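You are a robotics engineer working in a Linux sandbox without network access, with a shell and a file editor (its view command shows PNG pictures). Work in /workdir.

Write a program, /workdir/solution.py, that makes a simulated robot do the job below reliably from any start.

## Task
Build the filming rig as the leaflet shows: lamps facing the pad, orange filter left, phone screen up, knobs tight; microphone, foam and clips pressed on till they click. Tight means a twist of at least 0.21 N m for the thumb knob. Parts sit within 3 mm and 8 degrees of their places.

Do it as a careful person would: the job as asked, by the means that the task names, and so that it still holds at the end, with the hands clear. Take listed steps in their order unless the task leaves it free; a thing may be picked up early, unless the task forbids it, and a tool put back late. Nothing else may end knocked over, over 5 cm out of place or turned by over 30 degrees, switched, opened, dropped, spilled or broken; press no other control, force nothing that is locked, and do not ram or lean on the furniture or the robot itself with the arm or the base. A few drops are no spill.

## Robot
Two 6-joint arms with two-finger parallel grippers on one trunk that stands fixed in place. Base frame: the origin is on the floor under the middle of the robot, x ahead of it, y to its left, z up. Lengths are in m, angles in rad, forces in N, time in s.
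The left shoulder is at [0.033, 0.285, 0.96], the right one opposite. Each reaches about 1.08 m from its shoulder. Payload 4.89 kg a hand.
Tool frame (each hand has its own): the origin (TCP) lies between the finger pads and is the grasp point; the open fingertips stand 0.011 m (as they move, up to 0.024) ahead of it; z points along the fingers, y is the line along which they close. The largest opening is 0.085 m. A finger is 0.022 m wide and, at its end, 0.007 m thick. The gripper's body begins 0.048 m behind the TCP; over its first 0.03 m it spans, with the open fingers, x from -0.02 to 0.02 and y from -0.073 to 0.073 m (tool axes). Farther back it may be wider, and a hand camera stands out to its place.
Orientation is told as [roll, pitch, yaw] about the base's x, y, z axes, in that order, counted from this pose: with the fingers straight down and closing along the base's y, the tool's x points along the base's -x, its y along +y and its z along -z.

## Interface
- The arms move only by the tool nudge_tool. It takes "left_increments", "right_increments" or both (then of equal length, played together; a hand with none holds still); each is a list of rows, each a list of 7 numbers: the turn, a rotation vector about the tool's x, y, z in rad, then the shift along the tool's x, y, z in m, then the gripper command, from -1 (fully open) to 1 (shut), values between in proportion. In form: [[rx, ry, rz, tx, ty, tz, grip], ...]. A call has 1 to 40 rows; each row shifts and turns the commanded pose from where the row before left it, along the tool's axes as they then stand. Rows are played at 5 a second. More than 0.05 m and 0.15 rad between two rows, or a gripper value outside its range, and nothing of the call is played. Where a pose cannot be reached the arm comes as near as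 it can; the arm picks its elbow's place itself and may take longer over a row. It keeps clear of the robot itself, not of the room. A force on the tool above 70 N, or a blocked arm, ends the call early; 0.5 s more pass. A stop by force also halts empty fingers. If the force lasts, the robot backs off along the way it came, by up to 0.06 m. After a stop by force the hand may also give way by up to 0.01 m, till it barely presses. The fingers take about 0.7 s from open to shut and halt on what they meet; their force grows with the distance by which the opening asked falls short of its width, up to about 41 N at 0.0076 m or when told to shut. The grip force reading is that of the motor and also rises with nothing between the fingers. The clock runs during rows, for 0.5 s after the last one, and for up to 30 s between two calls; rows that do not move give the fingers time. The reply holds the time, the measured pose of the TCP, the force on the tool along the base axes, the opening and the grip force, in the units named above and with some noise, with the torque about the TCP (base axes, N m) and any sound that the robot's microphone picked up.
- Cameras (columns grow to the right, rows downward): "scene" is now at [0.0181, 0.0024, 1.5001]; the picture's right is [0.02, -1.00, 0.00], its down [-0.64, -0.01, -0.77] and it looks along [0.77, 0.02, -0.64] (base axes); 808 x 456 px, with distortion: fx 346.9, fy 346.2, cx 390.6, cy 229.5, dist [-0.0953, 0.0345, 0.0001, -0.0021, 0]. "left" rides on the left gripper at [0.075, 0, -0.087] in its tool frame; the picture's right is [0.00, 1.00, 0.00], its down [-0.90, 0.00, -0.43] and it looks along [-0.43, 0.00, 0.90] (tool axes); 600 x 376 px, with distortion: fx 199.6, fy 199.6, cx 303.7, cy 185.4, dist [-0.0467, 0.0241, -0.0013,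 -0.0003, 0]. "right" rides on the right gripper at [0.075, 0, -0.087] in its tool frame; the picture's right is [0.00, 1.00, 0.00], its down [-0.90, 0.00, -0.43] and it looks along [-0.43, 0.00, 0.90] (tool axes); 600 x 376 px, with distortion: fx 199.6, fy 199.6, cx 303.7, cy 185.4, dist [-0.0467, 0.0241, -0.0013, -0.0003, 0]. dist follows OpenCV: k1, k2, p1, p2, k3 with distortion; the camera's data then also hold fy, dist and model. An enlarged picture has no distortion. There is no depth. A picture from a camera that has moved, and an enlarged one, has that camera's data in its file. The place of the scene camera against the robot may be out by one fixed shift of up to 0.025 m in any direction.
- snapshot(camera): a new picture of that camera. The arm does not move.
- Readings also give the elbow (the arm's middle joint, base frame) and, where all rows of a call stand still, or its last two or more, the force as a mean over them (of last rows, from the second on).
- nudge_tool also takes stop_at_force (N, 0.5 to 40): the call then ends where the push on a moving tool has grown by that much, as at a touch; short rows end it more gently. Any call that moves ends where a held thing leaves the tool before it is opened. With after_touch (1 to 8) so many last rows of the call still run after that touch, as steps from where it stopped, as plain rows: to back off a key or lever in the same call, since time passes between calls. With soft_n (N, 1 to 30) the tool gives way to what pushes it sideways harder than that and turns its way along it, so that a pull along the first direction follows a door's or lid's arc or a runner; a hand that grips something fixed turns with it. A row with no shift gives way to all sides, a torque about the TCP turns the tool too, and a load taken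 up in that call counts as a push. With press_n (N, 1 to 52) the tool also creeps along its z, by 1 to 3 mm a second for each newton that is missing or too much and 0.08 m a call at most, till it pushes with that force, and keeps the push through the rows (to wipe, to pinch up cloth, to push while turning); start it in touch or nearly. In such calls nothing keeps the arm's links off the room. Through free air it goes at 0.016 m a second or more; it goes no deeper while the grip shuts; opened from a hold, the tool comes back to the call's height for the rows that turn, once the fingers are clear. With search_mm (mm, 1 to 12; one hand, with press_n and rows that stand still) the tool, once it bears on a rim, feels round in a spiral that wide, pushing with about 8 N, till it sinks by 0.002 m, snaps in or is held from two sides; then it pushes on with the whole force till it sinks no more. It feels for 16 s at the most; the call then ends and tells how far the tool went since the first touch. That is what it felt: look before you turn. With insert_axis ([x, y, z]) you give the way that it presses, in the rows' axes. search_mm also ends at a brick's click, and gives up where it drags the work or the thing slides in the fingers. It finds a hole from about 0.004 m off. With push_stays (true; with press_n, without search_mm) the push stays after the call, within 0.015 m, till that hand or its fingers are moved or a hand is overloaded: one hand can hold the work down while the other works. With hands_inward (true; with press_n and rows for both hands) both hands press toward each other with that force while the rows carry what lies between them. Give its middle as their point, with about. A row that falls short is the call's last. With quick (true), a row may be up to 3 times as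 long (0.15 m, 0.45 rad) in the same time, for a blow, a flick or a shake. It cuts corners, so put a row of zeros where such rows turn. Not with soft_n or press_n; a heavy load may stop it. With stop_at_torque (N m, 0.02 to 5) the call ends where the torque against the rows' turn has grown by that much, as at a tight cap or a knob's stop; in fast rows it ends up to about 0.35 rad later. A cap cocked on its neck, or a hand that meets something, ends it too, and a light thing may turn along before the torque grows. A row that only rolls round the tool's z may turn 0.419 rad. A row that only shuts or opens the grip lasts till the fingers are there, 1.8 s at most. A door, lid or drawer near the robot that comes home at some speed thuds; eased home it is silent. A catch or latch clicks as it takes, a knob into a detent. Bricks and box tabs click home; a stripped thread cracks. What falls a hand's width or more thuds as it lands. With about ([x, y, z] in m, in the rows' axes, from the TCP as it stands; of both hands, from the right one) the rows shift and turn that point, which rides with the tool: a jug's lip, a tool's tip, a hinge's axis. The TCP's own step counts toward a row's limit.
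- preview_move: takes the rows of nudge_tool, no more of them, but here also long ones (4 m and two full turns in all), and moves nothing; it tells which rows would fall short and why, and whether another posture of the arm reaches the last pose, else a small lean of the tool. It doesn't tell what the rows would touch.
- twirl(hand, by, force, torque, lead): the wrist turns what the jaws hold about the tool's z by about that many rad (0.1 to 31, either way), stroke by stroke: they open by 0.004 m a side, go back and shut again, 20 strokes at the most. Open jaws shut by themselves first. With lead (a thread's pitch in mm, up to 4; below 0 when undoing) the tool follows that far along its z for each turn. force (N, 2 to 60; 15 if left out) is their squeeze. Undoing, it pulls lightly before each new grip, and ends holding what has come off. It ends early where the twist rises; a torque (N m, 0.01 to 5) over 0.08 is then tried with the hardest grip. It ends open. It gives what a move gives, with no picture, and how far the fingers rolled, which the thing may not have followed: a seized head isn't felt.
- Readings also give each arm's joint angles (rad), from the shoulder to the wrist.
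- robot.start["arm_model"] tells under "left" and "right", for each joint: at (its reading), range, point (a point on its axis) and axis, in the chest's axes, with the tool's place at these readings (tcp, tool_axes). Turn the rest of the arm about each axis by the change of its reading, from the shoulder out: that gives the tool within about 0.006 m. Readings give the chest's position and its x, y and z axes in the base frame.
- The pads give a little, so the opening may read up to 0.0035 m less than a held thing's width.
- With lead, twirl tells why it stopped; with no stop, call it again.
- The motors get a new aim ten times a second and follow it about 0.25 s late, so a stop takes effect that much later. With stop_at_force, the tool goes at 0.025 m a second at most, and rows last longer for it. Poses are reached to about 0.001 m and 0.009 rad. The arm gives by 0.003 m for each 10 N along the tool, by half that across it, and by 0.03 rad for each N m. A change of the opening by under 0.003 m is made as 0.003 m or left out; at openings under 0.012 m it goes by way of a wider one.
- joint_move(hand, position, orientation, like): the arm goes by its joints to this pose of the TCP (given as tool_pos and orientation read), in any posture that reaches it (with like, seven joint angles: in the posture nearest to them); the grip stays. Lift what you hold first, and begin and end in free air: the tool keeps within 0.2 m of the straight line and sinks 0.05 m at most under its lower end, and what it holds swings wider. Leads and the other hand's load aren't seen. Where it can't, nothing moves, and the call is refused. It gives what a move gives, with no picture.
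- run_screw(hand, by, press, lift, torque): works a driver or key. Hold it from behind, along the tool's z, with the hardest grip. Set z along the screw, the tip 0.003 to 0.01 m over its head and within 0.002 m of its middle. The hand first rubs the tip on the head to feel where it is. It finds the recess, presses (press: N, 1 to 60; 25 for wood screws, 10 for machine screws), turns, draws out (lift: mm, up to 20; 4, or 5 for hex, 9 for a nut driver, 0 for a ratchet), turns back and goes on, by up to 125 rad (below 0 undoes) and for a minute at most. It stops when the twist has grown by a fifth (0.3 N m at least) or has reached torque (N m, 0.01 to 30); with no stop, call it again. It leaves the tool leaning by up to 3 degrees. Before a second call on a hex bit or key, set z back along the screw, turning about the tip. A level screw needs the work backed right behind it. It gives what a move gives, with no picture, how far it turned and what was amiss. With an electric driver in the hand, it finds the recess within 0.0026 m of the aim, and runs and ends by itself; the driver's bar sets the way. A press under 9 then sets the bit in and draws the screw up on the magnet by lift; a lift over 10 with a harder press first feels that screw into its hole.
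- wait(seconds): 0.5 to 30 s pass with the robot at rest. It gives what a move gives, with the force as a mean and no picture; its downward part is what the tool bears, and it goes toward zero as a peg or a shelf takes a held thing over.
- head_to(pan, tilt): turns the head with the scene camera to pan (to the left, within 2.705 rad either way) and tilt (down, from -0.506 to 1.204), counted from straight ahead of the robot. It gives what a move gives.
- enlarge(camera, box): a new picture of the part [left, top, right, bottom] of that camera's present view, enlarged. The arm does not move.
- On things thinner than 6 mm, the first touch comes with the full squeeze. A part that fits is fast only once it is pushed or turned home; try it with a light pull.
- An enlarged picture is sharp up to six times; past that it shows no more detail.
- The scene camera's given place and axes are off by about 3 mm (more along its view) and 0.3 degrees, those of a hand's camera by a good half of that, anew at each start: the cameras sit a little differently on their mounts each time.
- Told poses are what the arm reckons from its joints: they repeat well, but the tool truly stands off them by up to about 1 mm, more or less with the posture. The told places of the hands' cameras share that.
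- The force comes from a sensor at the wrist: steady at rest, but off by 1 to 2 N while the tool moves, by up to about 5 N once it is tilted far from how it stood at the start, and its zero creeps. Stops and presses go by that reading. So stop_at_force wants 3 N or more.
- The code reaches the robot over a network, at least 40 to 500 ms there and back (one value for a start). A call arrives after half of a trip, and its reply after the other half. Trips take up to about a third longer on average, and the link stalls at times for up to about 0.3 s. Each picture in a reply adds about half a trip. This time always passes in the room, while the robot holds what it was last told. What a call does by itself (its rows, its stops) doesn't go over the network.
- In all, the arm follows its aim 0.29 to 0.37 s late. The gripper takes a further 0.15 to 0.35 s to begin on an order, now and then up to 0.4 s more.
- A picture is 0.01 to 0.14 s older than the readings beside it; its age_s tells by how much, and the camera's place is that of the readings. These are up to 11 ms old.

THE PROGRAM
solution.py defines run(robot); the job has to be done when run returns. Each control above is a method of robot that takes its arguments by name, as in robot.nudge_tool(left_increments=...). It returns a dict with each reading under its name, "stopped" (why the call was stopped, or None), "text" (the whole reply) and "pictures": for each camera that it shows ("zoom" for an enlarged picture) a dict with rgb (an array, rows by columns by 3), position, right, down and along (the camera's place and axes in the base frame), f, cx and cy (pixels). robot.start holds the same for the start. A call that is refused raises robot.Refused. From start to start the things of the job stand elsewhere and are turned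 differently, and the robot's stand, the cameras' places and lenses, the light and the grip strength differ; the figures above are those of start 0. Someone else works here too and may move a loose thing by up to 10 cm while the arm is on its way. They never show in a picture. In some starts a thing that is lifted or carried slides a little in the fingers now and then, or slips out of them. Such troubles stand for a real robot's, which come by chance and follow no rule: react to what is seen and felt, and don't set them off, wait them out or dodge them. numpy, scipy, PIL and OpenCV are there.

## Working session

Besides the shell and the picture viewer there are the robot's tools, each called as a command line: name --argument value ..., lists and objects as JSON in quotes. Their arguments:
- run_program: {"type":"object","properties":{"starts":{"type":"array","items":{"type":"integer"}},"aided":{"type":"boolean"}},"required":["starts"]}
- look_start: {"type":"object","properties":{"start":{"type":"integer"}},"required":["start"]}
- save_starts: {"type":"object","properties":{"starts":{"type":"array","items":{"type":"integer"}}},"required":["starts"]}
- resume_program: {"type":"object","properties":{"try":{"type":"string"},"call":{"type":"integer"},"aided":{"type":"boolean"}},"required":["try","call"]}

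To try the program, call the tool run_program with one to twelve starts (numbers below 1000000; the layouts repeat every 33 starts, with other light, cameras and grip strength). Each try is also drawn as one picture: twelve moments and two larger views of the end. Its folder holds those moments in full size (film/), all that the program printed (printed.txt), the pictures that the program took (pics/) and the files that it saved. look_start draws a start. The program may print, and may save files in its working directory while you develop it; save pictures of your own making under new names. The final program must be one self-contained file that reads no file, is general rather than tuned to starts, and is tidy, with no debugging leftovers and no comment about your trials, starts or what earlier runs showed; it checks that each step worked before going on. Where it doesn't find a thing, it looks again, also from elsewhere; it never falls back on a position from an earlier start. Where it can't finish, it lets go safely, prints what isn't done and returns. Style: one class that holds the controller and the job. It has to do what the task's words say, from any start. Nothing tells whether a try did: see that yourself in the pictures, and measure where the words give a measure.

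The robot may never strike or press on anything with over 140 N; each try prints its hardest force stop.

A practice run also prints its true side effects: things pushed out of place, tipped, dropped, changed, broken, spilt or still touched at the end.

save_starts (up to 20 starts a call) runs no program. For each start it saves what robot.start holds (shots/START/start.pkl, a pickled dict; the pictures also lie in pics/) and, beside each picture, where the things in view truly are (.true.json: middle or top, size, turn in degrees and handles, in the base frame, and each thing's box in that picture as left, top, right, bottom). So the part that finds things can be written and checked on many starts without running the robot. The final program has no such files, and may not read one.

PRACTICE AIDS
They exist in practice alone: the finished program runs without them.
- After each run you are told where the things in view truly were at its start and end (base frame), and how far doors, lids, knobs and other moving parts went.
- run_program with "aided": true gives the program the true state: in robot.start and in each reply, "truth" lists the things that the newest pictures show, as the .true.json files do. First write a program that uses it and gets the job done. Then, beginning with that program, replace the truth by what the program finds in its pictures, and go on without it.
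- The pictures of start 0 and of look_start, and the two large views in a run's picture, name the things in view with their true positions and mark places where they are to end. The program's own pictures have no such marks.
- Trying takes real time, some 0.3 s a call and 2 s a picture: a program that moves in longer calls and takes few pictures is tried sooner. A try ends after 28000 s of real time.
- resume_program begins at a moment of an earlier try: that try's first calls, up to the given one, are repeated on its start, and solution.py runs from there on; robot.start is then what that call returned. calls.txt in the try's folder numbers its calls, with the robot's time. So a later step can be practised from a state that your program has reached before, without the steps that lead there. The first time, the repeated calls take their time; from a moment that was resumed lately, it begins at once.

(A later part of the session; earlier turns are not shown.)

```bash
cd /workdir; export OMP_NUM_THREADS=1 PYTHONPATH=.:$PYTHONPATH; grep TROUBLE logs/036_*.log | cut -c1-220; cat tmp/t5.py | head -40; python tmp/t5.py | tail -30
```

```text
logs/036_start159.log: 143   353 TROUBLE it is not where it was
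logs/036_start159.log: 433  1019 TROUBLE it slipped out of the fingers
logs/036_start160.log: 112   310 TROUBLE it is not where it was
import glob,re,collections
res=collections.defaultdict(list)
for f in sorted(glob.glob('logs/02[4-9]*.log')+glob.glob('logs/03*.log')):
    kind=None; seq=''
    for l in list(open(f))+['0 0 ==== checkpoint end']:
        m=re.search(r'==== checkpoint (\w+)',l)
        if m:
            if seq: res[kind].append((f[5:-4],seq))
            kind=m[1]; seq=''
        m=re.search(r' IN (searched )?short (\S+)',l)
        if m: seq+=('s' if m[1] else ' ')+m[2]
for k,v in res.items():
    bad=[x for x in v if 's' in x[1] or x[1].count(' ')>1]
    print(k,len(v),len(bad),bad)
base 60 10 [('024_start11', ' 3.4s0.5'), ('024_start26', ' 3.1s3.1 3.1s3.2 5.2s2.9'), ('026_start2', ' 5.0s2.2'), ('027_start6', ' 4.9s3.0 5.0s2.8'), ('027_start9', ' 3.5s2.6'), ('028_start13', ' 5.3s3.0 5.1s2.9'), ('028_start18', ' 3.1s3.0 3.0s3.1 3.1s3.2 5.2s2.8'), ('028_start19', ' 3.0s3.1 2.9s3.1 3.7s3.0 3.2s3.3 4.2s3.1 3.2s3.0'), ('028_start21', ' 5.2s2.6'), ('033_start154', ' 5.1s2.1')]
microphone 64 36 [('024_start11', ' 13.2s-0.3'), ('024_start29', ' 13.5s0.5'), ('026_start2', ' 13.6s0.1'), ('026_start4', ' 12.5s-0.5'), ('027_start16', ' 12.1s-1.1'), ('027_start45', ' 11.7s-0.1'), ('027_start6', ' 13.6s1.0'), ('027_start8', ' 13.8s-0.0'), ('028_start13', ' 14.9s1.0'), ('028_start17', ' 12.0s-0.5'), ('028_start18', ' 11.2s-1.4'), ('028_start21', ' 13.9s0.4'), ('028_start22', ' 13.7s0.3'), ('028_start4', ' 14.5s1.5'), ('029_start19', ' 14.4s1.9'), ('029_start24', ' 13.9s0.8'), ('029_start25', ' 17.0s3.7'), ('029_start27', ' 14.4s0.9'), ('029_start28', ' 5.3s0.4'), ('030_start125', ' 13.0s-0.7'), ('030_start130', ' 13.7s1.0'), ('030_start135', ' 13.8s1.2'), ('030_start139',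 ' 13.2s0.9'), ('030_start143', ' 15.3s2.6'), ('031_start133', ' 12.8s-0.8'), ('031_start134', ' 13.2s-0.6'), ('031_start137', ' 7.8s0.8'), ('031_start138', ' 13.5s0.7'), ('031_start140', ' 12.7s0.5'), ('031_start142', ' 13.3s-0.1'), ('033_start145', ' 13.3s0.3'), ('033_start149', ' 16.1s3.0'), ('033_start150', ' 12.6s-0.4'), ('033_start151', ' 12.4s0.0'), ('033_start152', ' 13.8s0.9'), ('033_start154', ' 12.4s-0.1')]
foam 64 32 [('024_start11', ' 13.7s-0.9'), ('024_start26', ' 14.5s-1.6'), ('024_start29', ' 14.1s-0.8'), ('024_start3', ' 14.4s-1.7'), ('026_start4', ' 14.1s-0.9'), ('026_start5', ' 13.3s-0.3'), ('027_start6', ' 11.9s-0.6'), ('027_start8', ' 15.5s5.1'), ('027_start9', ' 14.7s-0.8'), ('028_start13', ' 14.0s-1.9'), ('028_start17', ' 13.5s-1.2'), ('028_start18', ' 14.2s-0.4'), ('028_start19', ' 12.6s-1.5'), ('028_start22', ' 6.0s-4.1'), ('028_start4', ' 14.5s-0.8'), ('029_start20', ' 11.7s-2.1'), ('029_start23', ' 15.4s0.1'), ('029_start24', ' 15.0s-1.9'), ('029_start27', ' 13.6s-1.0'), ('030_start125', ' 14.5s-0.6'), ('030_start130', ' 17.0s1.3'), ('030_start132', ' 15.1s-0.8'), ('030_start139', ' 13.3s-1.3'), ('031_start134', ' 14.5s0.1'), ('031_start138', ' 15.2s-0.3'), ('031_start140', ' 5.5s1.2'), ('031_start142', ' 11.8s2.1'), ('033_start145', ' 16.0s0.8'), ('033_start152', ' 13.9s-1.1'), ('033_start154', ' 14.8s-0.4'), ('033_start155', ' 15.0s0.2'), ('036_start161', ' 13.3s-1.2')]
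lamp 127 3 [('024_start26', ' 18.0s-1.6'), ('027_start6', ' 18.7s-2.9'), ('027_start8', ' 18.0s-2.6')]
battery 126 13 [('026_start1', ' 23.5s-0.5'), ('026_start5', ' 23.8s-0.4'), ('027_start8', ' 22.8s-0.2'), ('028_start17', ' 23.4s-0.6'), ('029_start23', ' 22.7s-1.2'), ('029_start24', ' 22.8s-1.4'), ('030_start123', ' 23.4s-0.3'), ('030_start130', ' 24.5s1.4'), ('030_start131', ' 23.3s-0.5'), ('030_start135', ' 22.7s-1.3'), ('031_start140', ' 25.4s1.4'), ('033_start150', ' 23.2s-0.5'), ('033_start150', ' 26.1s2.1')]
orange 126 21 [('024_start29', ' 35.8s-1.2'), ('024_start3', ' 36.8s-0.7'), ('026_start2', ' 36.3s-0.4'), ('026_start4', ' 35.1s0.9'), ('026_start5', ' 36.8s-1.7'), ('027_start8', ' 38.3s0.4'), ('028_start13', ' 36.0s-0.3'), ('029_start19', ' 36.7s-0.4'), ('029_start23', ' 36.4s35.1 36.4s-0.7'), ('029_start24', ' 36.0s-1.2'), ('030_start131', ' 33.1s-0.7'), ('030_start132', ' 36.5s-0.4'), ('030_start132', ' 37.0s-0.1'), ('030_start135', ' 36.5s-0.9'), ('031_start137', ' 36.5s-0.9'), ('031_start138', ' 36.8s-0.8'), ('031_start141', ' 36.2s-0.8'), ('033_start145', ' 36.9s-0.2'), ('033_start152', ' 36.4s-0.7'), ('033_start153', ' 35.0s0.2'), ('033_start155', ' 37.3s0.2')]
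upright 125 11 [('026_start1', ' 27.2s-0.3'), ('026_start5', ' 29.7s-0.2'), ('027_start8', ' 28.9s28.0 26.7s-1.3'), ('027_start9', ' 28.2s-1.8'), ('028_start13', ' 30.2s-0.1'), ('028_start4', ' 29.1s-0.5'), ('029_start23', ' 29.6s-0.8'), ('029_start24', ' 28.2s26.8 28.1s-2.2'), ('029_start27', ' 24.1s22.4 -3.5'), ('033_start145', ' 30.1s0.2'), ('033_start150', ' 28.4s-1.7')]
bridge 62 5 [('026_start4', ' 10.8s-0.6'), ('028_start13', ' 21.9s12.0'), ('028_start19', ' 10.7s-1.2'), ('030_start132', ' 10.8s-0.6'), ('030_start139', ' 10.4s-1.7')]
knob 120 4 [('024_start3', ' 5.3s5.1 -1.5'), ('031_start142', ' 2.7s-3.2'), ('031_start142', ' 2.9s-2.2'), ('033_start145', ' 6.5s-0.1')]
phone 62 10 [('024_start26', ' 8.0s5.0 9.6s4.2 6.3s4.3 5.2s0.8'), ('026_start1', ' 5.6s3.2'), ('027_start45', ' 5.0s1.1'), ('027_start9', ' 5.5s2.3'), ('028_start17', ' 6.4s1.2'), ('028_start19', ' 12.0s4.6 10.4s2.8'), ('029_start23', ' 5.5s2.6'), ('031_start138', ' 5.5s1.8'), ('031_start141', ' 4.8s1.8'), ('033_start150', ' 4.8s4.8 4.5')]
clip 126 6 [('028_start19', ' 8.0s8.1 16.5s7.1 16.6s8.5 17.2s16.2 16.7s7.5 8.8s7.7'), ('028_start19', ' 7.3s7.3 7.1s7.2 6.9s5.7'), ('029_start19', ' 7.4s2.0'), ('029_start23', ' 7.4s1.5'), ('031_start141', ' 6.5s6.4 6.8s6.5 6.3s6.5 1.9'), ('033_start155', ' 10.1s2.5')]
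pad 7 3 [('024_start3', ' 4.2s2.1'), ('028_start19', ' 4.0s3.9 3.9s3.8 3.7s5.1 3.7s3.8 4.0s4.2 4.0s3.9'), ('028_start19', ' 3.8s3.9 3.8s3.8')]
```

View /workdir/runs/036_start162/film.png

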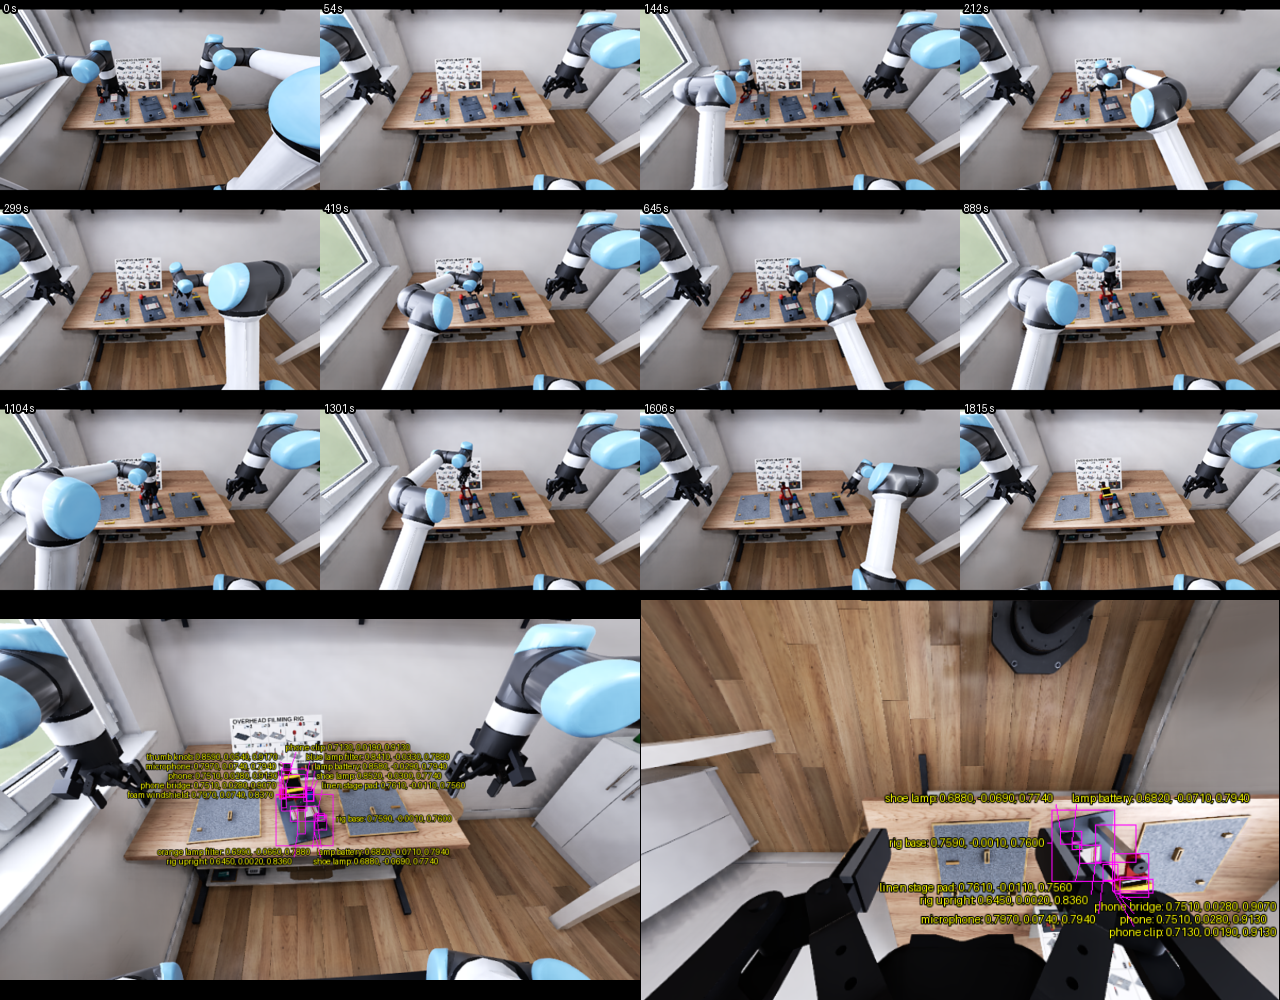

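```bash
cd /workdir; ls start0/pics
```

```text
000_left.json
000_left.png
000_right.json
000_right.png
000_scene.json
000_scene.png
```

```bash
cd /workdir; cp -r src src_bak_036; python build.py tmp/fallback_036.py; cat build.py; cat src/a_geom.py src/b_shapes.py
```

```text
tmp/fallback_036.py 2177 lines; longest 157
"""build.py [out]: the self-contained program from src/*.py"""
import glob,sys
text=''.join(open(f).read() for f in sorted(glob.glob('/workdir/src/*.py')))
text=''.join(l for l in text.splitlines(True) if not l.rstrip().endswith('#D'))
compile(text,'solution','exec')
out=sys.argv[1] if len(sys.argv)>1 else '/workdir/tmp/final.py'
open(out,'w').write(text); print(out,text.count('\n'),'lines; longest',max(map(len,text.splitlines())))
"""Builds the overhead filming rig of the leaflet with two arms.

Parts are found by matching solid models to the pictures of the hand cameras. Grips and paths are
planned against those models, tumbled parts are stood up by regripping, every part is measured
in the hand before it is fitted, and every step is checked by feel and by sight.
Shapes are given in mm, everything else is in m and rad. Poses are 4 x 4 matrices.
"""
from itertools import islice, product
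from types import SimpleNamespace as Record

import cv2
import numpy as np
from scipy.spatial import ConvexHull, cKDTree
from scipy.spatial.transform import Rotation

MM = 0.001
X, Y, Z = np.eye(3)
DOWN = np.diag([-1.0, 1.0, -1.0])
TABLE, MAT = 0.74, 0.748
TONES = ("red", "orange", "yellow", "green", "blue", "white", "dark", "black", "hole", "slate", "felt", "brass", "steel")


# ---------------------------------------------------------------- poses

def rot(vector):
    return Rotation.from_rotvec(vector).as_matrix()


def rotvec(matrix):
    return Rotation.from_matrix(matrix).as_rotvec()


def pose(position=(0, 0, 0), turn=None):
    T = np.eye(4)
    T[:3, 3] = position
    if turn is not None:
        T[:3, :3] = turn
    return T


def inv(T):
    out = np.zeros(np.shape(T))
    out[..., :3, :3] = np.swapaxes(T[..., :3, :3], -1, -2)
    out[..., :3, 3] = -np.einsum("...ji,...j->...i", T[..., :3, :3], T[..., :3, 3])
    out[..., 3, 3] = 1
    return out


def place(T, points):
    """Points carried by one pose or by a stack of poses."""
    points = np.asarray(points, float)
    if points.ndim == 1:
        return T[..., :3, :3] @ points + T[..., :3, 3]
    return points @ np.swapaxes(T[..., :3, :3], -1, -2) + T[..., None, :3, 3]


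def shifted(T, offset):
    out = np.array(T)
    out[..., :3, 3] += offset
    return out


def unit(v):
    return v / np.maximum(np.linalg.norm(v, axis=-1, keepdims=True), 1e-12)


def angle(a, b):
    return np.arccos(np.clip(np.sum(unit(a) * unit(b), -1), -1, 1))


def turn_onto(a, b):
    """The smallest rotation that takes direction a to direction b."""
    axis = np.cross(a, b)
    if np.linalg.norm(axis) < 1e-9:
        axis = np.cross(a, X if abs(a[0]) < 0.9 else Y)
    return rot(unit(axis) * angle(a, b))


# ---------------------------------------------------------------- solid models

def box(xs, ys, zs, tone, radius=0.0, pillow=False):
    """A block whose upright edges may be rounded; a pillow is rounded on all edges."""
    if pillow:
        layers = [(radius * (1 - np.cos(a)), radius * (1 - np.sin(a))) for a in np.radians([0, 30, 60, 90])]
        return np.vstack([box((xs[0] + i, xs[1] - i), (ys[0] + i, ys[1] - i), (zs[0] + j, zs[1] - j), tone,
                              radius - 0.9 * i)[0] for i, j in layers]), tone
    if radius:
        outline = [(cx + radius * np.cos(a), cy + radius * np.sin(a))
                   for k, (cx, cy) in enumerate([(xs[1] - radius, ys[1] - radius), (xs[0] + radius, ys[1] - radius),
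                                                 (xs[0] + radius, ys[0] + radius), (xs[1] - radius, ys[0] + radius)])
                   for a in (k + np.array([0, 1 / 3, 2 / 3, 1])) * np.pi / 2]
    else:
        outline = [(x, y) for x in xs for y in ys]
    return np.array([(x, y, z) for x, y in outline for z in zs]) * MM, tone


def lathe(profile, tone, at=(0, 0)):
    """A convex body of revolution from (radius, z) pairs."""
    turns = np.arange(24) * np.pi / 12
    return np.array([(at[0] + r * np.cos(a), at[1] + r * np.sin(a), z) for r, z in profile for a in turns]) * MM, tone


def panel(xs, ys, zs, normal, tone):
    """A rectangular opening or marking on a face; one of the three ranges is a single number."""
    spans = [np.broadcast_to(s, 2) for s in (xs, ys, zs)]
    a, b = [k for k in range(3) if not normal[k]]
    corners = np.tile([float(s[0]) for s in spans], (4, 1))
    corners[[1, 2], a], corners[[2, 3], b] = spans[a][1], spans[b][1]
    return corners * MM, normal, tone


def disc(radius, z, normal, tone, at=(0, 0)):
    """A round opening or marking on a level face."""
    return lathe([(radius, z)], tone, at)[0], normal, tone


def both(width):
    return -width, width


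def span(a, b):
    return min(a, b), max(a, b)


def depths(shape, points):
    """How far each point lies outside of each solid of the shape (below zero: inside)."""
    return np.maximum.reduceat(points @ shape.planes[:, :3].T + shape.planes[:, 3], shape.first, axis=-1)


def hidden(shape, points, eye, shrink=0.25 * MM):
    """Which points have the shape between them and the eye."""
    a = points @ shape.planes[:, :3].T + shape.planes[:, 3] + shrink
    b = (eye - points) @ shape.planes[:, :3].T
    t = -a / np.where(np.abs(b) < 1e-12, 1e-12, b)
    enter = np.maximum.reduceat(np.where(b < -1e-12, t, 0), shape.first, axis=1)
    leave = np.minimum.reduceat(np.where(b < -1e-12, 1, t), shape.first, axis=1)
    return (np.maximum(enter, 0) < np.minimum(leave, 1)).any(1)


def along_edge(a, b, pitch):
    count = max(1, round(np.linalg.norm(b - a) / pitch))
    return a + (b - a) * (np.arange(count)[:, None] + 0.5) / count


def make_shape(solids, marks=(), pitch=2.0):
    """Planes, edge samples and coloured surface samples of a union of convex solids."""
    pitch *= MM
    hulls = [ConvexHull(points) for points, _ in solids]
    planes = [np.unique(hull.equations.round(7) + 0.0, axis=0) for hull in hulls]
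    shape = Record(planes=np.vstack(planes), first=np.cumsum([0] + [len(p) for p in planes[:-1]]),
                   solids=[points for points, _ in solids], tones=[tone for _, tone in solids], pitch=pitch, aspects={})
    shape.corners = np.vstack(shape.solids)
    shape.low, shape.high = shape.corners.min(0), shape.corners.max(0)
    shape.middle = (shape.low + shape.high) / 2
    shape.radius = np.linalg.norm(shape.corners - shape.middle, axis=1).max()
    tones = np.array(shape.tones)
    random = np.random.default_rng(0)
    edges, skin = [], []
    for k, hull in enumerate(hulls):
        normals = hull.equations[:, :3]
        for i, corners in enumerate(hull.points[hull.simplices]):
            area = np.linalg.norm(np.cross(corners[1] - corners[0], corners[2] - corners[0])) / 2
            count = int(area / (1.5 * pitch) ** 2 + random.random())
            skin += [(p, normals[i], tones[k]) for p in random.dirichlet([1, 1, 1], count) @ corners]
            for j, other in enumerate(hull.neighbors[i]):
                n1, n2 = normals[i], normals[other]
                if other < i or n1 @ n2 > 0.9999:
                    continue
                a, b = np.delete(corners, j, 0)
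                if np.linalg.norm(b - a) < 0.45 * pitch * random.random():
                    continue
                points = along_edge(a, b, pitch)
                on1, on2 = unit(n1 * (n1 @ n2) - n2), unit(n2 * (n1 @ n2) - n1)
                over1, over2, beyond = (depths(shape, points + 0.1 * MM * v) < 0 for v in (n1 + on1, n2 + on2, n1 + n2))
                for p, c1, c2, c3 in zip(points, over1, over2, beyond):
                    flush = c1.any() != c2.any() and not c3.any()
                    if c1.any() and c2.any() or flush and tones[(c1 | c2).argmax()] <= tones[k]:
                        continue
                    face1, face2 = (n2 if c1.any() else n1), (n1 if c2.any() else n2)
                    edges.append((p, p, unit(b - a), face1, face2, n1 @ n2 < 0.75, 0.5 if c3.any() else 1.0))
    skin = [s for s in skin if depths(shape, s[0] + 0.1 * MM * s[1]).min() > 0]
    for outline, normal, tone in marks:
        middle = outline.mean(0)
        for a, b in zip(outline, np.roll(outline, -1, 0)):
            edges += [(p, p + 1.5 * MM * normal, unit(b - a), normal, normal, True, 1.0) for p in along_edge(a, b, pitch)]
        outward = np.cross(np.roll(outline, -1, 0) - outline, normal)
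        outward *= np.sign(np.sum(outward * (outline - middle), 1))[:, None]
        skin = [(p, n, tone if n @ normal > 0.9 and abs((p - middle) @ normal) < 2 * MM
                 and (np.sum((p - outline) * outward, 1) < 0).all() else old) for p, n, old in skin]
    shape.edge, shape.probe, shape.tangent, shape.face1, shape.face2, shape.sharp, shape.weight = map(np.array, zip(*edges))
    shape.skin, shape.skin_normal, shape.skin_tone = map(np.array, zip(*[(p, n, TONES.index(t)) for p, n, t in skin]))
    return shape


# Places on the base, whose x runs to the rig's right and y to its back.
PAD_AT, RING_AT, SHOE_AT, SOCKET_AT = (0, -10), (55, 64.3), (85, -50), (110, 30)


def part_shapes():
    """The parts, each with z up as it stands in the rig and its origin under its middle."""
    sides = (-1, 1)
    base = [box(both(134.8), both(84.9), (0, 8), "slate", 2), lathe([(11, 8), (11, 25)], "slate", RING_AT)]
    base_marks = [disc(7.8, 25, Z, "slate", RING_AT), disc(6.4, 23.6, Z, "hole", RING_AT)]
    for s in sides:
        shoe, socket = SHOE_AT[0] * s, SOCKET_AT[0] * s
        base += [box(span(29.85 * s, 33.85 * s), (-69.9, 49.9), (8, 12), "slate"),
                 box(both(29.85), span(PAD_AT[1] + 56.1 * s, PAD_AT[1] + 59.9 * s), (8, 12), "slate"),
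                 box((socket - 15.85, socket + 15.85), (14.15, 45.85), (8, 39.5), "slate", 3),
                 box((shoe - 13.55, shoe + 13.55), (-39.8, -36.7), (8, 14.7), "steel")]
        base_marks.append(panel((socket - 10.3, socket + 10.3), (19.7, 40.3), 39, Z, "hole"))
        for t in sides:
            base += [box(span(shoe + 10.5 * t, shoe + 13.55 * t), (-62.2, -39.8), (8, 12.5), "steel"),
                     box(span(shoe + 6.75 * t, shoe + 13.55 * t), (-59.2, -39.8), (12.5, 14.7), "steel")]

    lamp = [box((-16, 10), both(19.85), (9.2, 49), "dark", 2), box(both(6), both(6), (3.1, 9.2), "dark"),
            box(both(10), both(10), (0, 3.1), "steel", 2), box((10, 16.3), both(19.85), (9.2, 12), "dark")]
    lamp += [box((10, 16.3), span(18.1 * s, 19.85 * s), (12, 49), "dark") for s in sides]
    lamp += [box((14.3, 16.3), span(15.1 * s, 18.1 * s), (12, 46), "dark") for s in sides]
    lamp_marks = [panel((-12.1, 0.05), both(14), 49, Z, "hole"), panel(10, both(15.2), (14.7, 46.3), X, "white")]

    bridge = [box(span(56 * s, 65 * s), both(31.4), (0, 7.5), "red") for s in sides]
    for s in sides:
        bridge += [box(span(65 * s, 124.4 * s), both(13), (0, 7.5), "red", 3),
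                   box(both(56), span(21 * s, 31.4 * s), (0, 7.5), "red"),
                   box(span(63.2 * s, 65.9 * s), both(31.4), (7.5, 12.3), "red")]
        for t in sides:
            bridge += [box(span(18.1 * s, 63.2 * s), span(28.7 * t, 31.4 * t), (7.5, 12.3), "red"),
                       box(span(31 * s, 49 * s), span(31.4 * t, 35.9 * t), (0, 3.3), "red")]
    bridge_marks = [disc(4.6, z, n, "hole", (SOCKET_AT[0] * s, 0)) for s in sides for z, n in ((7.5, Z), (0, -Z))]

    def gel(tone):
        return make_shape([box(both(1.55), both(17.45), (0, 42.6), tone), box(both(1.55), both(17.45), (42.6, 52), "black")])

    return {
        "base": make_shape(base, base_marks, 3),
        "pad": make_shape([box(both(29.1), both(55.2), (0, 13), "white", 2.5, True)],
                          [panel(both(27), span(a * s, b * s), 13, Z, "red")
                           for s in sides for a, b in ((30.1, 31.8), (35, 40.9), (44, 45.9))], 3),
        "microphone": make_shape([lathe([(5, 0), (6, 1), (6, 15)], "steel"), lathe([(8.9, 15), (8.9, 70)], "black"),
                                  lathe([(7.1, 70), (7.1, 85.8), (5.4, 87.6)], "steel")]),
        "foam": make_shape([lathe([(15, 0), (15, 24), (12, 30), (6, 34)], "red")], [disc(9, 0, -Z, "red"), disc(7.2, 1.5, -Z, "hole")]),
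        "lamp": make_shape(lamp, lamp_marks),
        "battery": make_shape([box(both(5.4), both(13.35), (0, 31.2), "white"),
                               box(both(5.4), both(13.35), (31.2, 37.8), "green")]),
        "orange filter": gel("orange"),
        "blue filter": gel("blue"),
        "upright": make_shape([box(both(9.85), both(9.85), (0, 149.7), "steel"),
                               lathe([(4, 149.7), (4, 170.6), (3, 171.6)], "steel")], pitch=3),
        "bridge": make_shape(bridge, bridge_marks, 3),
        "knob": make_shape([lathe([(8, 0), (8, 6.5)], "dark"), lathe([(15.9, 6.5), (15.9, 18.5)], "dark")],
                           [disc(4.2, 18.5, Z, "hole")]),
        "phone": make_shape([box(both(62.5), both(28), (0, 9), "steel", 2.5, True)],
                            [panel(both(59.8), both(25.6), 9, Z, "black")], 3),
        "clip": make_shape([box(both(8), both(35.5), (14.2, 18), "yellow")]
                           + [box(both(8), span(32.3 * s, 35.5 * s), (0, 14.2), "yellow") for s in sides]),
    }


def fixture_shapes():
    """The parts of a hand that its camera sees, and what else stands on the table."""
    outline = [(s * (5.95 + 5 * np.cos(a)), 6 + 5 * np.sin(a)) for s in (-1, 1) for a in np.radians([0, 30, 60, 90])]
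    outline += [(-10.95, -26.35), (10.95, -26.35)]
    tips = [(np.array([(x, s * y, z) for x, z in outline for y in ys]) * MM, tone)
            for s in (-1, 1) for ys, tone in (((42.6, 44.1), "black"), ((44.1, 49.2), "steel"))]

    def stand(x, y, length, width, height):
        return box((x - length / 2, x + length / 2), (y - width / 2, y + width / 2), (8, 8 + height), "brass")

    def tray(side, stands):
        stands += [stand(120, 100 * side, 33, 33, 16), stand(-35, 15 * side, 45, 15, 12)]
        return make_shape([box(both(155), both(140), (0, 8), "brass")] + stands, [panel(both(150), both(135), 8, Z, "felt")], 5)

    wedge = np.array([(x, y, z) for x, z in ((0, 0), (60, 129), (125, 269), (200, 0)) for y in range(-300, 301, 100)]) * MM
    finger = [(np.array([(x, y, z - 11) for x, z in outline for y in (0, 7)]) * MM, "black"),
              box(both(7.5), (7, 14), (-45, -8), "black"), box(both(19.5), (1, 30), (-75, -38), "black")]
    return {"finger": make_shape(finger, pitch=5), "palm": make_shape([box(both(20), both(38), (-130, -48), "black")], pitch=10),
            "arm": make_shape([box((-110, 400), both(110), (-450, 40), "black")], pitch=50),
            "fingertips": make_shape(tips, pitch=1), "leaflet": make_shape([(wedge, "white")], pitch=10),
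            "left tray": tray(-1, [stand(x, 100, 12, 18, 10) for x in (-95, 95)]),
            "right tray": tray(1, [stand(110, -90, 26, 26, 14)] + [stand(x, -90, 12, 36, 8) for x in (-90, -10)])}
```

```bash
cd /workdir; cat src/c_vision.py src/d_arm.py
```

```text
# ---------------------------------------------------------------- pictures

def project(view, points):
    """Pixels and depths of points in an undistorted view."""
    local = (points - view.pose[:3, 3]) @ view.pose[:3, :3]
    depth = np.maximum(local[..., 2], 1e-3)
    return local[..., :2] / depth[..., None] * view.f + view.centre, depth


def in_frame(view, pixels, border=2):
    height, width = view.rgb.shape[:2]
    inside = (pixels > border) & (pixels + border < np.array([width - 1, height - 1], np.float32))
    return inside[..., 0] & inside[..., 1]


def unblocked(view, points, others):
    """Which points none of the other things, given as (shape, pose), hide."""
    eye, free = view.pose[:3, 3], np.ones(len(points), bool)
    if not len(points):
        return free
    middle = points.mean(0)
    spread, sight = np.linalg.norm(points - middle, axis=1).max(), eye - middle
    for shape, T in list(others) + view.blockers:
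        offset = place(T, shape.middle) - middle
        if np.linalg.norm(offset - sight * np.clip(offset @ sight / (sight @ sight), 0, 1)) < shape.radius + spread:
            back = inv(T)
            free &= ~hidden(shape, place(back, points), place(back, eye), -0.2 * MM)
    return free


def visible_edges(shape, T, view, others=(), most=None):
    """Indices of the edge samples that the view shows."""
    eye = place(inv(T), view.pose[:3, 3])
    sight = unit(eye - shape.edge)
    front1, front2 = np.sum(sight * shape.face1, 1), np.sum(sight * shape.face2, 1)
    shown = np.where(shape.sharp, np.maximum(front1, front2) > 0.02, front1 * front2 < 0)
    index = np.flatnonzero(shown & (np.abs(np.sum(sight * shape.tangent, 1)) < 0.97))
    index = index[in_frame(view, project(view, place(T, shape.edge[index]))[0], 4)]
    if most and len(index) > most:
        index = index[np.linspace(0, len(index) - 1, most).astype(int)]
    index = index[~hidden(shape, shape.probe[index], eye)]
    return index[unblocked(view, place(T, shape.edge[index]), others)]


def edge_profiles(shape, T, view, reach, others):
    """Looks across each model edge that the view shows, that far, for sharp edges in the picture; soft shadows count little.

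    Gives the edges' points, their directions across, and for each step of one grain that way an edge's strength and exact offset.
    """
    index = visible_edges(shape, T, view, others, 400)
    if len(index) < 3:
        return []
    points, tangents = place(T, shape.edge[index]), shape.tangent[index] @ T[:3, :3].T
    normals, (pixels, depth) = unit(np.cross(points - view.pose[:3, 3], tangents)), project(view, points)
    grain = depth / view.f
    across, along = (project(view, points + grain[:, None] * way)[0] - pixels for way in (normals, tangents))
    count = int(reach / np.median(grain)) + 10
    steps = np.arange(-count, count + 1)
    grid = pixels[:, None] + steps[:, None] * across[:, None]
    levels = sum(cv2.remap(view.sharp, (grid + slide * unit(along)[:, None]).astype(np.float32), None, cv2.INTER_LINEAR,
                           borderMode=cv2.BORDER_REPLICATE)
                 for slide in np.linspace(-1, 1, 4) * max(2, 0.8 * MM / np.median(grain)))
    change = np.gradient(levels, axis=1)
    slope = np.linalg.norm(change, axis=2)
    contrast = (slope - np.linalg.norm(cv2.GaussianBlur(change, (17, 1), 4), axis=2)) / levels.mean(2)
    before, after = np.roll(slope, 1, 1), np.roll(slope, -1, 1)
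    strength = np.sqrt(np.clip((contrast - 0.004) / 0.03, 0, 1)) * ((slope >= before) & (slope > after) & (np.abs(steps) < count - 3))
    offset = steps + 0.5 * (after - before) / np.maximum(2 * slope - before - after, 1e-3)
    return [Record(points=points, normals=normals, grain=grain, weight=shape.weight[index], strength=strength,
                   offset=offset * grain[:, None])]


def moved_by(T, move, pivot):
    """The pose after a shift and a turn about the pivot, given as six numbers."""
    return pose(pivot + move[:3], rot(move[3:])) @ shifted(T, -pivot)


def vote(profiles, pivot, spread):
    """The move that brings most model edges onto edges of the pictures; the spread's columns span the likely moves."""
    random, best = np.random.default_rng(3), np.zeros((1, 6))
    for blur, scale, tries, count in ((0.7 * MM, 1.2, 2000, 12), (0.45 * MM, 0.35, 100, 5), (0.3 * MM, 0.12, 100, 1)):
        moves = np.vstack([best, np.repeat(best, tries, 0) + scale * random.normal(size=(tries * len(best), 6))])
        scores = -0.006 * sum(p.weight.sum() for p in profiles) * np.sum(moves ** 2, 1)
        for p in profiles:
            width, size = max(blur / np.median(p.grain), 0.8), p.strength.shape[1]
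            fits = np.minimum(2.5 * width * cv2.GaussianBlur(p.strength, (2 * int(3 * width) + 1, 1), width), 1)
            J = np.c_[p.normals, np.cross(p.points - pivot, p.normals)] @ spread / p.grain[:, None]
            cells = np.clip(moves.astype(np.float32) @ J.T.astype(np.float32) + size / 2, 0, size - 1).astype(np.int32)
            scores += fits.take(cells + size * np.arange(len(J), dtype=np.int32)) @ p.weight.astype(np.float32)
        best = moves[np.argsort(-scores)[:count]]
    return spread @ best[0]


def refine(shape, T, views, sigma, others=(), axes=np.eye(3), pivot=None):
    """Fits the pose to the edges in the views; sigma is its freedom (three shifts, three turns about the pivot, in axes).

    Gives the pose and the share of the model's edges that the pictures confirm.
    """
    prior, pivot = T, shape.middle if pivot is None else pivot
    spread = np.kron(np.eye(2), axes) * sigma
    stiffness = np.linalg.inv(spread @ spread.T)
    for number, reach in enumerate((3 * max(sigma[:3]), 1.2 * MM, 0.7 * MM, 0.5 * MM)):
        profiles = [p for view in views for p in edge_profiles(shape, T, view, reach, others)]
        if sum(len(p.points) for p in profiles) < 8:
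            return T, 0.0
        if not number:
            T = moved_by(T, vote(profiles, place(T, pivot), spread), place(T, pivot))
            continue
        for p in profiles:
            picks = (p.strength * np.exp(-0.7 * (p.offset / np.maximum(reach, 2 * p.grain[:, None])) ** 2)).argmax(1)
            p.offset, p.strength = (values[np.arange(len(picks)), picks] for values in (p.offset, p.strength))
        points, normals, grain, weight, strength, offset = map(np.concatenate, zip(*[vars(p).values() for p in profiles]))
        middle, noise, move = place(T, pivot), np.hypot(0.15 * MM, 0.5 * grain), np.zeros(6)
        J = np.c_[normals, np.cross(points - middle, normals)]
        drift = np.r_[middle - place(prior, pivot), rotvec(T[:3, :3] @ prior[:3, :3].T)]
        for _ in range(4):
            trust = weight * strength / (1 + ((offset - J @ move) / np.maximum(0.4 * reach, noise)) ** 2) ** 2 / (4 * noise) ** 2
            move = np.linalg.solve(J.T @ (J * trust[:, None]) + stiffness, J.T @ (trust * offset) - stiffness @ drift)
        T = moved_by(T, move, middle)
    return T, np.sum(weight * strength * (np.abs(offset - J @ move) < 3 * noise)) / weight.sum()


def insight(shape, T, view, others, pivot):
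    """How firmly the edges near the pivot that a view would show pin the pose down (shifts, then turns about the pivot)."""
    index = visible_edges(shape, T, view, others)
    points = place(T, shape.edge[index])
    rays = points - view.pose[:3, 3]
    normals = unit(np.cross(rays, shape.tangent[index] @ T[:3, :3].T))
    noise = np.linalg.norm(rays, axis=1) / 80 * np.hypot(1, np.linalg.norm(points - pivot, axis=1) / 0.04)
    J = np.c_[normals, np.cross(points - pivot, normals)] * (shape.weight[index] / noise)[:, None]
    return J.T @ J


def tone_maps(level):
    """How well each pixel fits each of the TONES: 50 for a good fit, -50 for none."""
    def within(value, low, high, blur):
        return np.clip(np.minimum(value - low, high - value) / blur, -1, 1)

    red, blue = (np.log((level[..., k] - 10) / (level[..., 1] - 10)) for k in (0, 2))
    light = level.max(2) - 20
    light /= max(np.percentile(light, 80), 120)
    grey = np.minimum(within(red, -0.3, 0.16, 0.06), within(blue, -0.1, 0.4, 0.06))
    cool = np.minimum(within(blue - red, 0.02, 0.7, 0.1), within(light, 0.25, 9, 0.15))
    ripple = cv2.blur(np.abs(level[..., 1] / cv2.GaussianBlur(level[..., 1], (0, 0), 2) - 1), (5, 5))
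    smooth = np.maximum(within(cv2.erode(ripple, np.ones((7, 7))), -9, 0.012, 0.005), -0.5)
    fits = {
        "red": (within(red, 0.36, 9, 0.12), within(blue, -0.35, 9, 0.1)),
        "orange": (within(red, 0.33, 1.1, 0.1), within(blue, -9, -0.55, 0.15)),
        "yellow": (within(red + blue, -9, -0.22, 0.15), within(red, -0.12, 0.33, 0.06)),
        "green": (within(red, -9, -0.22, 0.12), within(blue, -9, 0.0, 0.06)),
        "blue": (within(red, -9, -0.36, 0.12), within(blue, 0.05, 9, 0.06)),
        "white": (within(red - blue, -0.15, 0.14, 0.08), within(red, -0.1, 0.1, 0.06), 0.6 * within(light, 0.4, 9, 0.4)),
        "dark": (grey, np.maximum(within(light, -9, 0.7, 0.3), -0.3), smooth),
        "black": (grey, within(light, -9, 0.42, 0.25)),
        "hole": (2 * within(light, -9, 0.2, 0.12),),
        "slate": (cool,),
        "felt": (cool,),
        "brass": (within(red - blue, 0.15, 9, 0.15),),
        "steel": (0.3 * within(red - blue, -0.3, 0.35, 0.1),),
    }
    return (50 * np.stack([np.min(fits[tone], 0) for tone in TONES], -1)).astype(np.int8)


def grain_map(level):
    """The direction of clear edges at each pixel, as cosine and sine of twice its angle, weighted from 0 to 1."""
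    dx, dy = (cv2.Sobel(level, -1, k, 1 - k) / level.mean(2, keepdims=True) / 8 for k in (1, 0))
    xx, yy, xy = (dx * dx).sum(2), (dy * dy).sum(2), (dx * dy).sum(2)
    grain = cv2.GaussianBlur(np.dstack([yy - xx, -2 * xy]), (0, 0), 1.2)
    grain /= np.maximum(np.linalg.norm(grain, axis=2), cv2.GaussianBlur(xx + yy, (0, 0), 4) + 0.002)[..., None]
    return grain


def make_view(picture, camera, blockers=()):
    """An undistorted picture with its camera's pose, prepared for matching."""
    level = picture["rgb"].astype(np.float32) + 20
    view = Record(rgb=picture["rgb"], pose=camera, f=float(picture["f"]), centre=np.array([picture["cx"], picture["cy"]]) - 0.5,
                  sharp=cv2.GaussianBlur(level, (0, 0), 0.7), soft=cv2.GaussianBlur(level, (0, 0), 1.5),
                  blockers=list(blockers), free=np.ones(level.shape[:2], np.uint8))
    view.tones, view.grain = tone_maps(view.sharp), grain_map(view.sharp)
    for shape, T in blockers:
        cover(view, shape.solids, T)
    return view


def copies(views):
    """The same views, to be covered apart from them."""
    return [Record(**{**vars(view), "free": view.free.copy()}) for view in views]


def cover(view, solids, T):
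    """Marks the pixels that these solids account for."""
    for points in solids:
        pixels, depth = project(view, place(T, points))
        if np.sum(depth > 0.02) > 2:
            cv2.fillConvexPoly(view.free, cv2.convexHull(pixels[depth > 0.02].round().astype(np.int32)), 0)


# ---------------------------------------------------------------- arms and hands

SIDE = {"left": -1.0, "right": 1.0}
SHOULDER = np.array([0.06, -0.42, 0.96])
UPPER_ARM, FOREARM, OFFSET, WRIST, HAND = 0.425, 0.392, 0.134, 0.1, 0.242
FULL_OPEN = 0.085
CAMERA = pose((0.075, 0, -0.087), rot(np.radians(-25.5) * Y) @ rot(np.pi / 2 * Z))


def joints_of(hand, T):
    """Elbow-up joint angles for tool poses, and the wrist's distance from the shoulder."""
    mirror = np.array([1, SIDE[hand], 1])
    x, z = T[..., :3, 0] * mirror, T[..., :3, 2] * mirror
    wrist = T[..., :3, 3] * mirror - SHOULDER - HAND * z
    q1 = np.arctan2(wrist[..., 1], wrist[..., 0]) - np.arcsin(np.minimum(OFFSET / np.hypot(wrist[..., 0], wrist[..., 1]), 1))
    out = np.stack([np.cos(q1), np.sin(q1), 0 * q1], -1)
    inward = np.cross(Z, out)
    link = unit(np.cross(z, inward))
    end = wrist - WRIST * link
    ahead, up = np.sum(end * out, -1), end[..., 2]
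    stretch = np.hypot(ahead, up)
    q3 = np.arccos(np.clip((stretch ** 2 - UPPER_ARM ** 2 - FOREARM ** 2) / (2 * UPPER_ARM * FOREARM), -1, 1))
    q2 = np.arctan2(ahead, up) - np.arctan2(FOREARM * np.sin(q3), UPPER_ARM + FOREARM * np.cos(q3))
    q4 = q2 + q3 + np.pi / 2 - np.arctan2(np.sum(link * out, -1), link[..., 2])
    q6 = np.arctan2(np.sum(np.cross(x, link) * z, -1), -np.sum(link * x, -1))
    return np.stack([q1, q2, q3, q4, angle(z, -inward), q6], -1), stretch


def arm_at(hand, q):
    """Tool poses for joint angles, and the centres of balls that cover the arm's links."""
    q1, q2, q3, q4, q5, q6 = (q[..., k, None] for k in range(6))
    out = np.concatenate([np.cos(q1), np.sin(q1), 0 * q1], -1)
    inward = np.cross(Z, out)

    def slope(a):
        return np.sin(a) * out + np.cos(a) * Z

    elbow = SHOULDER + UPPER_ARM * slope(q2)
    end = elbow + FOREARM * slope(q2 + q3)
    link = slope(q2 + q3 - q4 + np.pi / 2)
    knuckle = end + OFFSET * inward
    wrist = knuckle + WRIST * link
    z = np.sin(q5) * slope(q2 + q3 - q4 + np.pi) - np.cos(q5) * inward
    x = -np.cos(q6) * link - np.sin(q6) * np.cross(z, link)
    mirror = np.array([1, SIDE[hand], 1])
    T = np.zeros(q.shape[:-1] + (4, 4))
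    T[..., :3, :] = np.stack([x * mirror, np.cross(z * mirror, x * mirror), z * mirror, (wrist + HAND * z) * mirror], -1)
    T[..., 3, 3] = 1
    balls = [end + (elbow - end) * k for k in (0, 0.15, 0.3, 0.5)] + [end - 0.03 * inward, end + 0.06 * inward]
    balls += [knuckle - 0.02 * link, knuckle + 0.04 * link, wrist - 0.02 * z, wrist + 0.04 * z]
    return T, np.stack(balls, -2) * mirror


LINK_RADIUS = 0.068


def reach_room(hand, T):
    """How far tool poses are from the limits of the arm, in m or its like (below zero: beyond)."""
    q, stretch = joints_of(hand, T)
    return np.min([0.812 - stretch, stretch - 0.3, 0.15 * (3.0 - np.abs(q[..., 5])),
                   0.15 * (1.2 - np.abs(q[..., 4] - np.pi / 2))], 0)


def tip_reach(opening):
    """How far the fingertips stand ahead of the tool's origin."""
    return np.sqrt(0.0575 ** 2 - (opening / 2 - 0.0055) ** 2) - 0.033


def hand_balls(opening):
    """Balls (x, y, z, radius) that cover the hand; the first FINGER_BALLS are its fingertips."""
    half, tip = opening / 2 / MM, tip_reach(opening) / MM
    finger = [(x, half + y, tip - z, 0) for x, z in ((-10, 0), (0, 0), (10, 0), (-11, 2), (11, 2)) for y in (0, 7.3)]
    finger += [(x, half + 3.7, tip - z, 3.7) for x in (-7.3, 0, 7.3) for z in (4, 11, 18, 26, 33)]
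    finger += [(x, half + 9.5, tip - z, 4) for x in (-3.5, 3.5) for z in (12, 21, 30)]
    inner, outer = np.array([half + 7.5, tip - 45]), np.array([half + 24, tip - 51])
    links = [(x, *(inner + k * ([13, -89] - inner)), 8) for x in (-11, 0, 11) for k in (0, 0.3, 0.6)]
    links += [(x, *(outer + k * ([64, -70 - 0.26 * opening / MM] - outer)), 9)
              for x in (-6, 6) for k in (0, 0.25, 0.5, 0.75, 1)]
    links += [(0, half + 14, tip - 42, 9), (0, 45, -92, 14)]
    fingers = [(x, s * y, z, r) for group in (finger, links) for s in (-1, 1) for x, y, z, r in group]
    body = [(0, y, z, r) for y, z, r in ((-10, -70, 21), (10, -70, 21), (-18, -92, 28), (18, -92, 28))]
    body += [(0, 0, z, 42) for z in (-125, -150, -175)] + [(-38, y, z, 19) for y in (-8, 8) for z in (-98, -116)]
    body += [(84, 0, -106, 25), (60, 0, -118, 12)]
    return np.array(fingers + body) * MM


FINGER_BALLS = 62


def line(A, B, step=0.02):
    """Poses on the straight way from A to B, without A."""
    shift, turn = B[:3, 3] - A[:3, 3], rotvec(B[:3, :3] @ A[:3, :3].T)
    count = int(max(np.linalg.norm(shift) / step, np.linalg.norm(turn) / (5 * step))) + 1
    return np.array([pose(A[:3, 3] + k * shift, rot(k * turn) @ A[:3, :3]) for k in np.arange(1, count + 1) / count])


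def path(stops, step):
    """Poses on the straight ways from stop to stop, without the first."""
    return np.concatenate([line(A, B, step) for A, B in zip(stops, stops[1:])])


def swing(hand, A, B):
    """Poses on the way from A to B by the joints, without A; it starts and ends gently."""
    qa, qb = joints_of(hand, A)[0], joints_of(hand, B)[0]
    probe = arm_at(hand, np.linspace(qa, qb, 21))[0]
    steps = inv(probe[:-1]) @ probe[1:]
    count = int(26 * max(np.linalg.norm(steps[:, :3, 3], axis=1).max() / 0.045,
                         np.linalg.norm(rotvec(steps[:, :3, :3]), axis=1).max() / 0.14)) + 1
    share = np.arange(1, count + 1) / count
    share -= 0.045 * np.sin(2 * np.pi * share)
    return np.concatenate([arm_at(hand, qa + share[:-1, None] * (qb - qa))[0], B[None]])


def raised(hand, T, height):
    """The pose that much higher, drawn in toward the shoulder as far as reach demands."""
    inward = unit((SHOULDER * [1, SIDE[hand], 1] - T[:3, 3]) * [1, 1, 0])
    options = np.array([shifted(T, height * Z + back * inward) for back in np.arange(0, 0.3, 0.01)])
    return options[np.argmax(reach_room(hand, options) >= min(0.004, reach_room(hand, T)))]


def gap_to(shape, T, points, radii, far=0.05):
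    """The distance of each ball from a thing, counted up to far."""
    local = place(inv(T), points)
    gaps = np.linalg.norm(np.maximum(np.maximum(shape.low - local, local - shape.high), 0), axis=-1) - radii
    near = gaps < far
    outside = np.concatenate([depths(shape, batch).min(-1) for batch in np.array_split(local[near], near.sum() // 2000 + 1)])
    exact = outside - np.broadcast_to(radii, gaps.shape)[near]
    gaps[near] = np.where(outside > 0, np.maximum(exact, gaps[near]), exact)
    return np.minimum(gaps, far)
```

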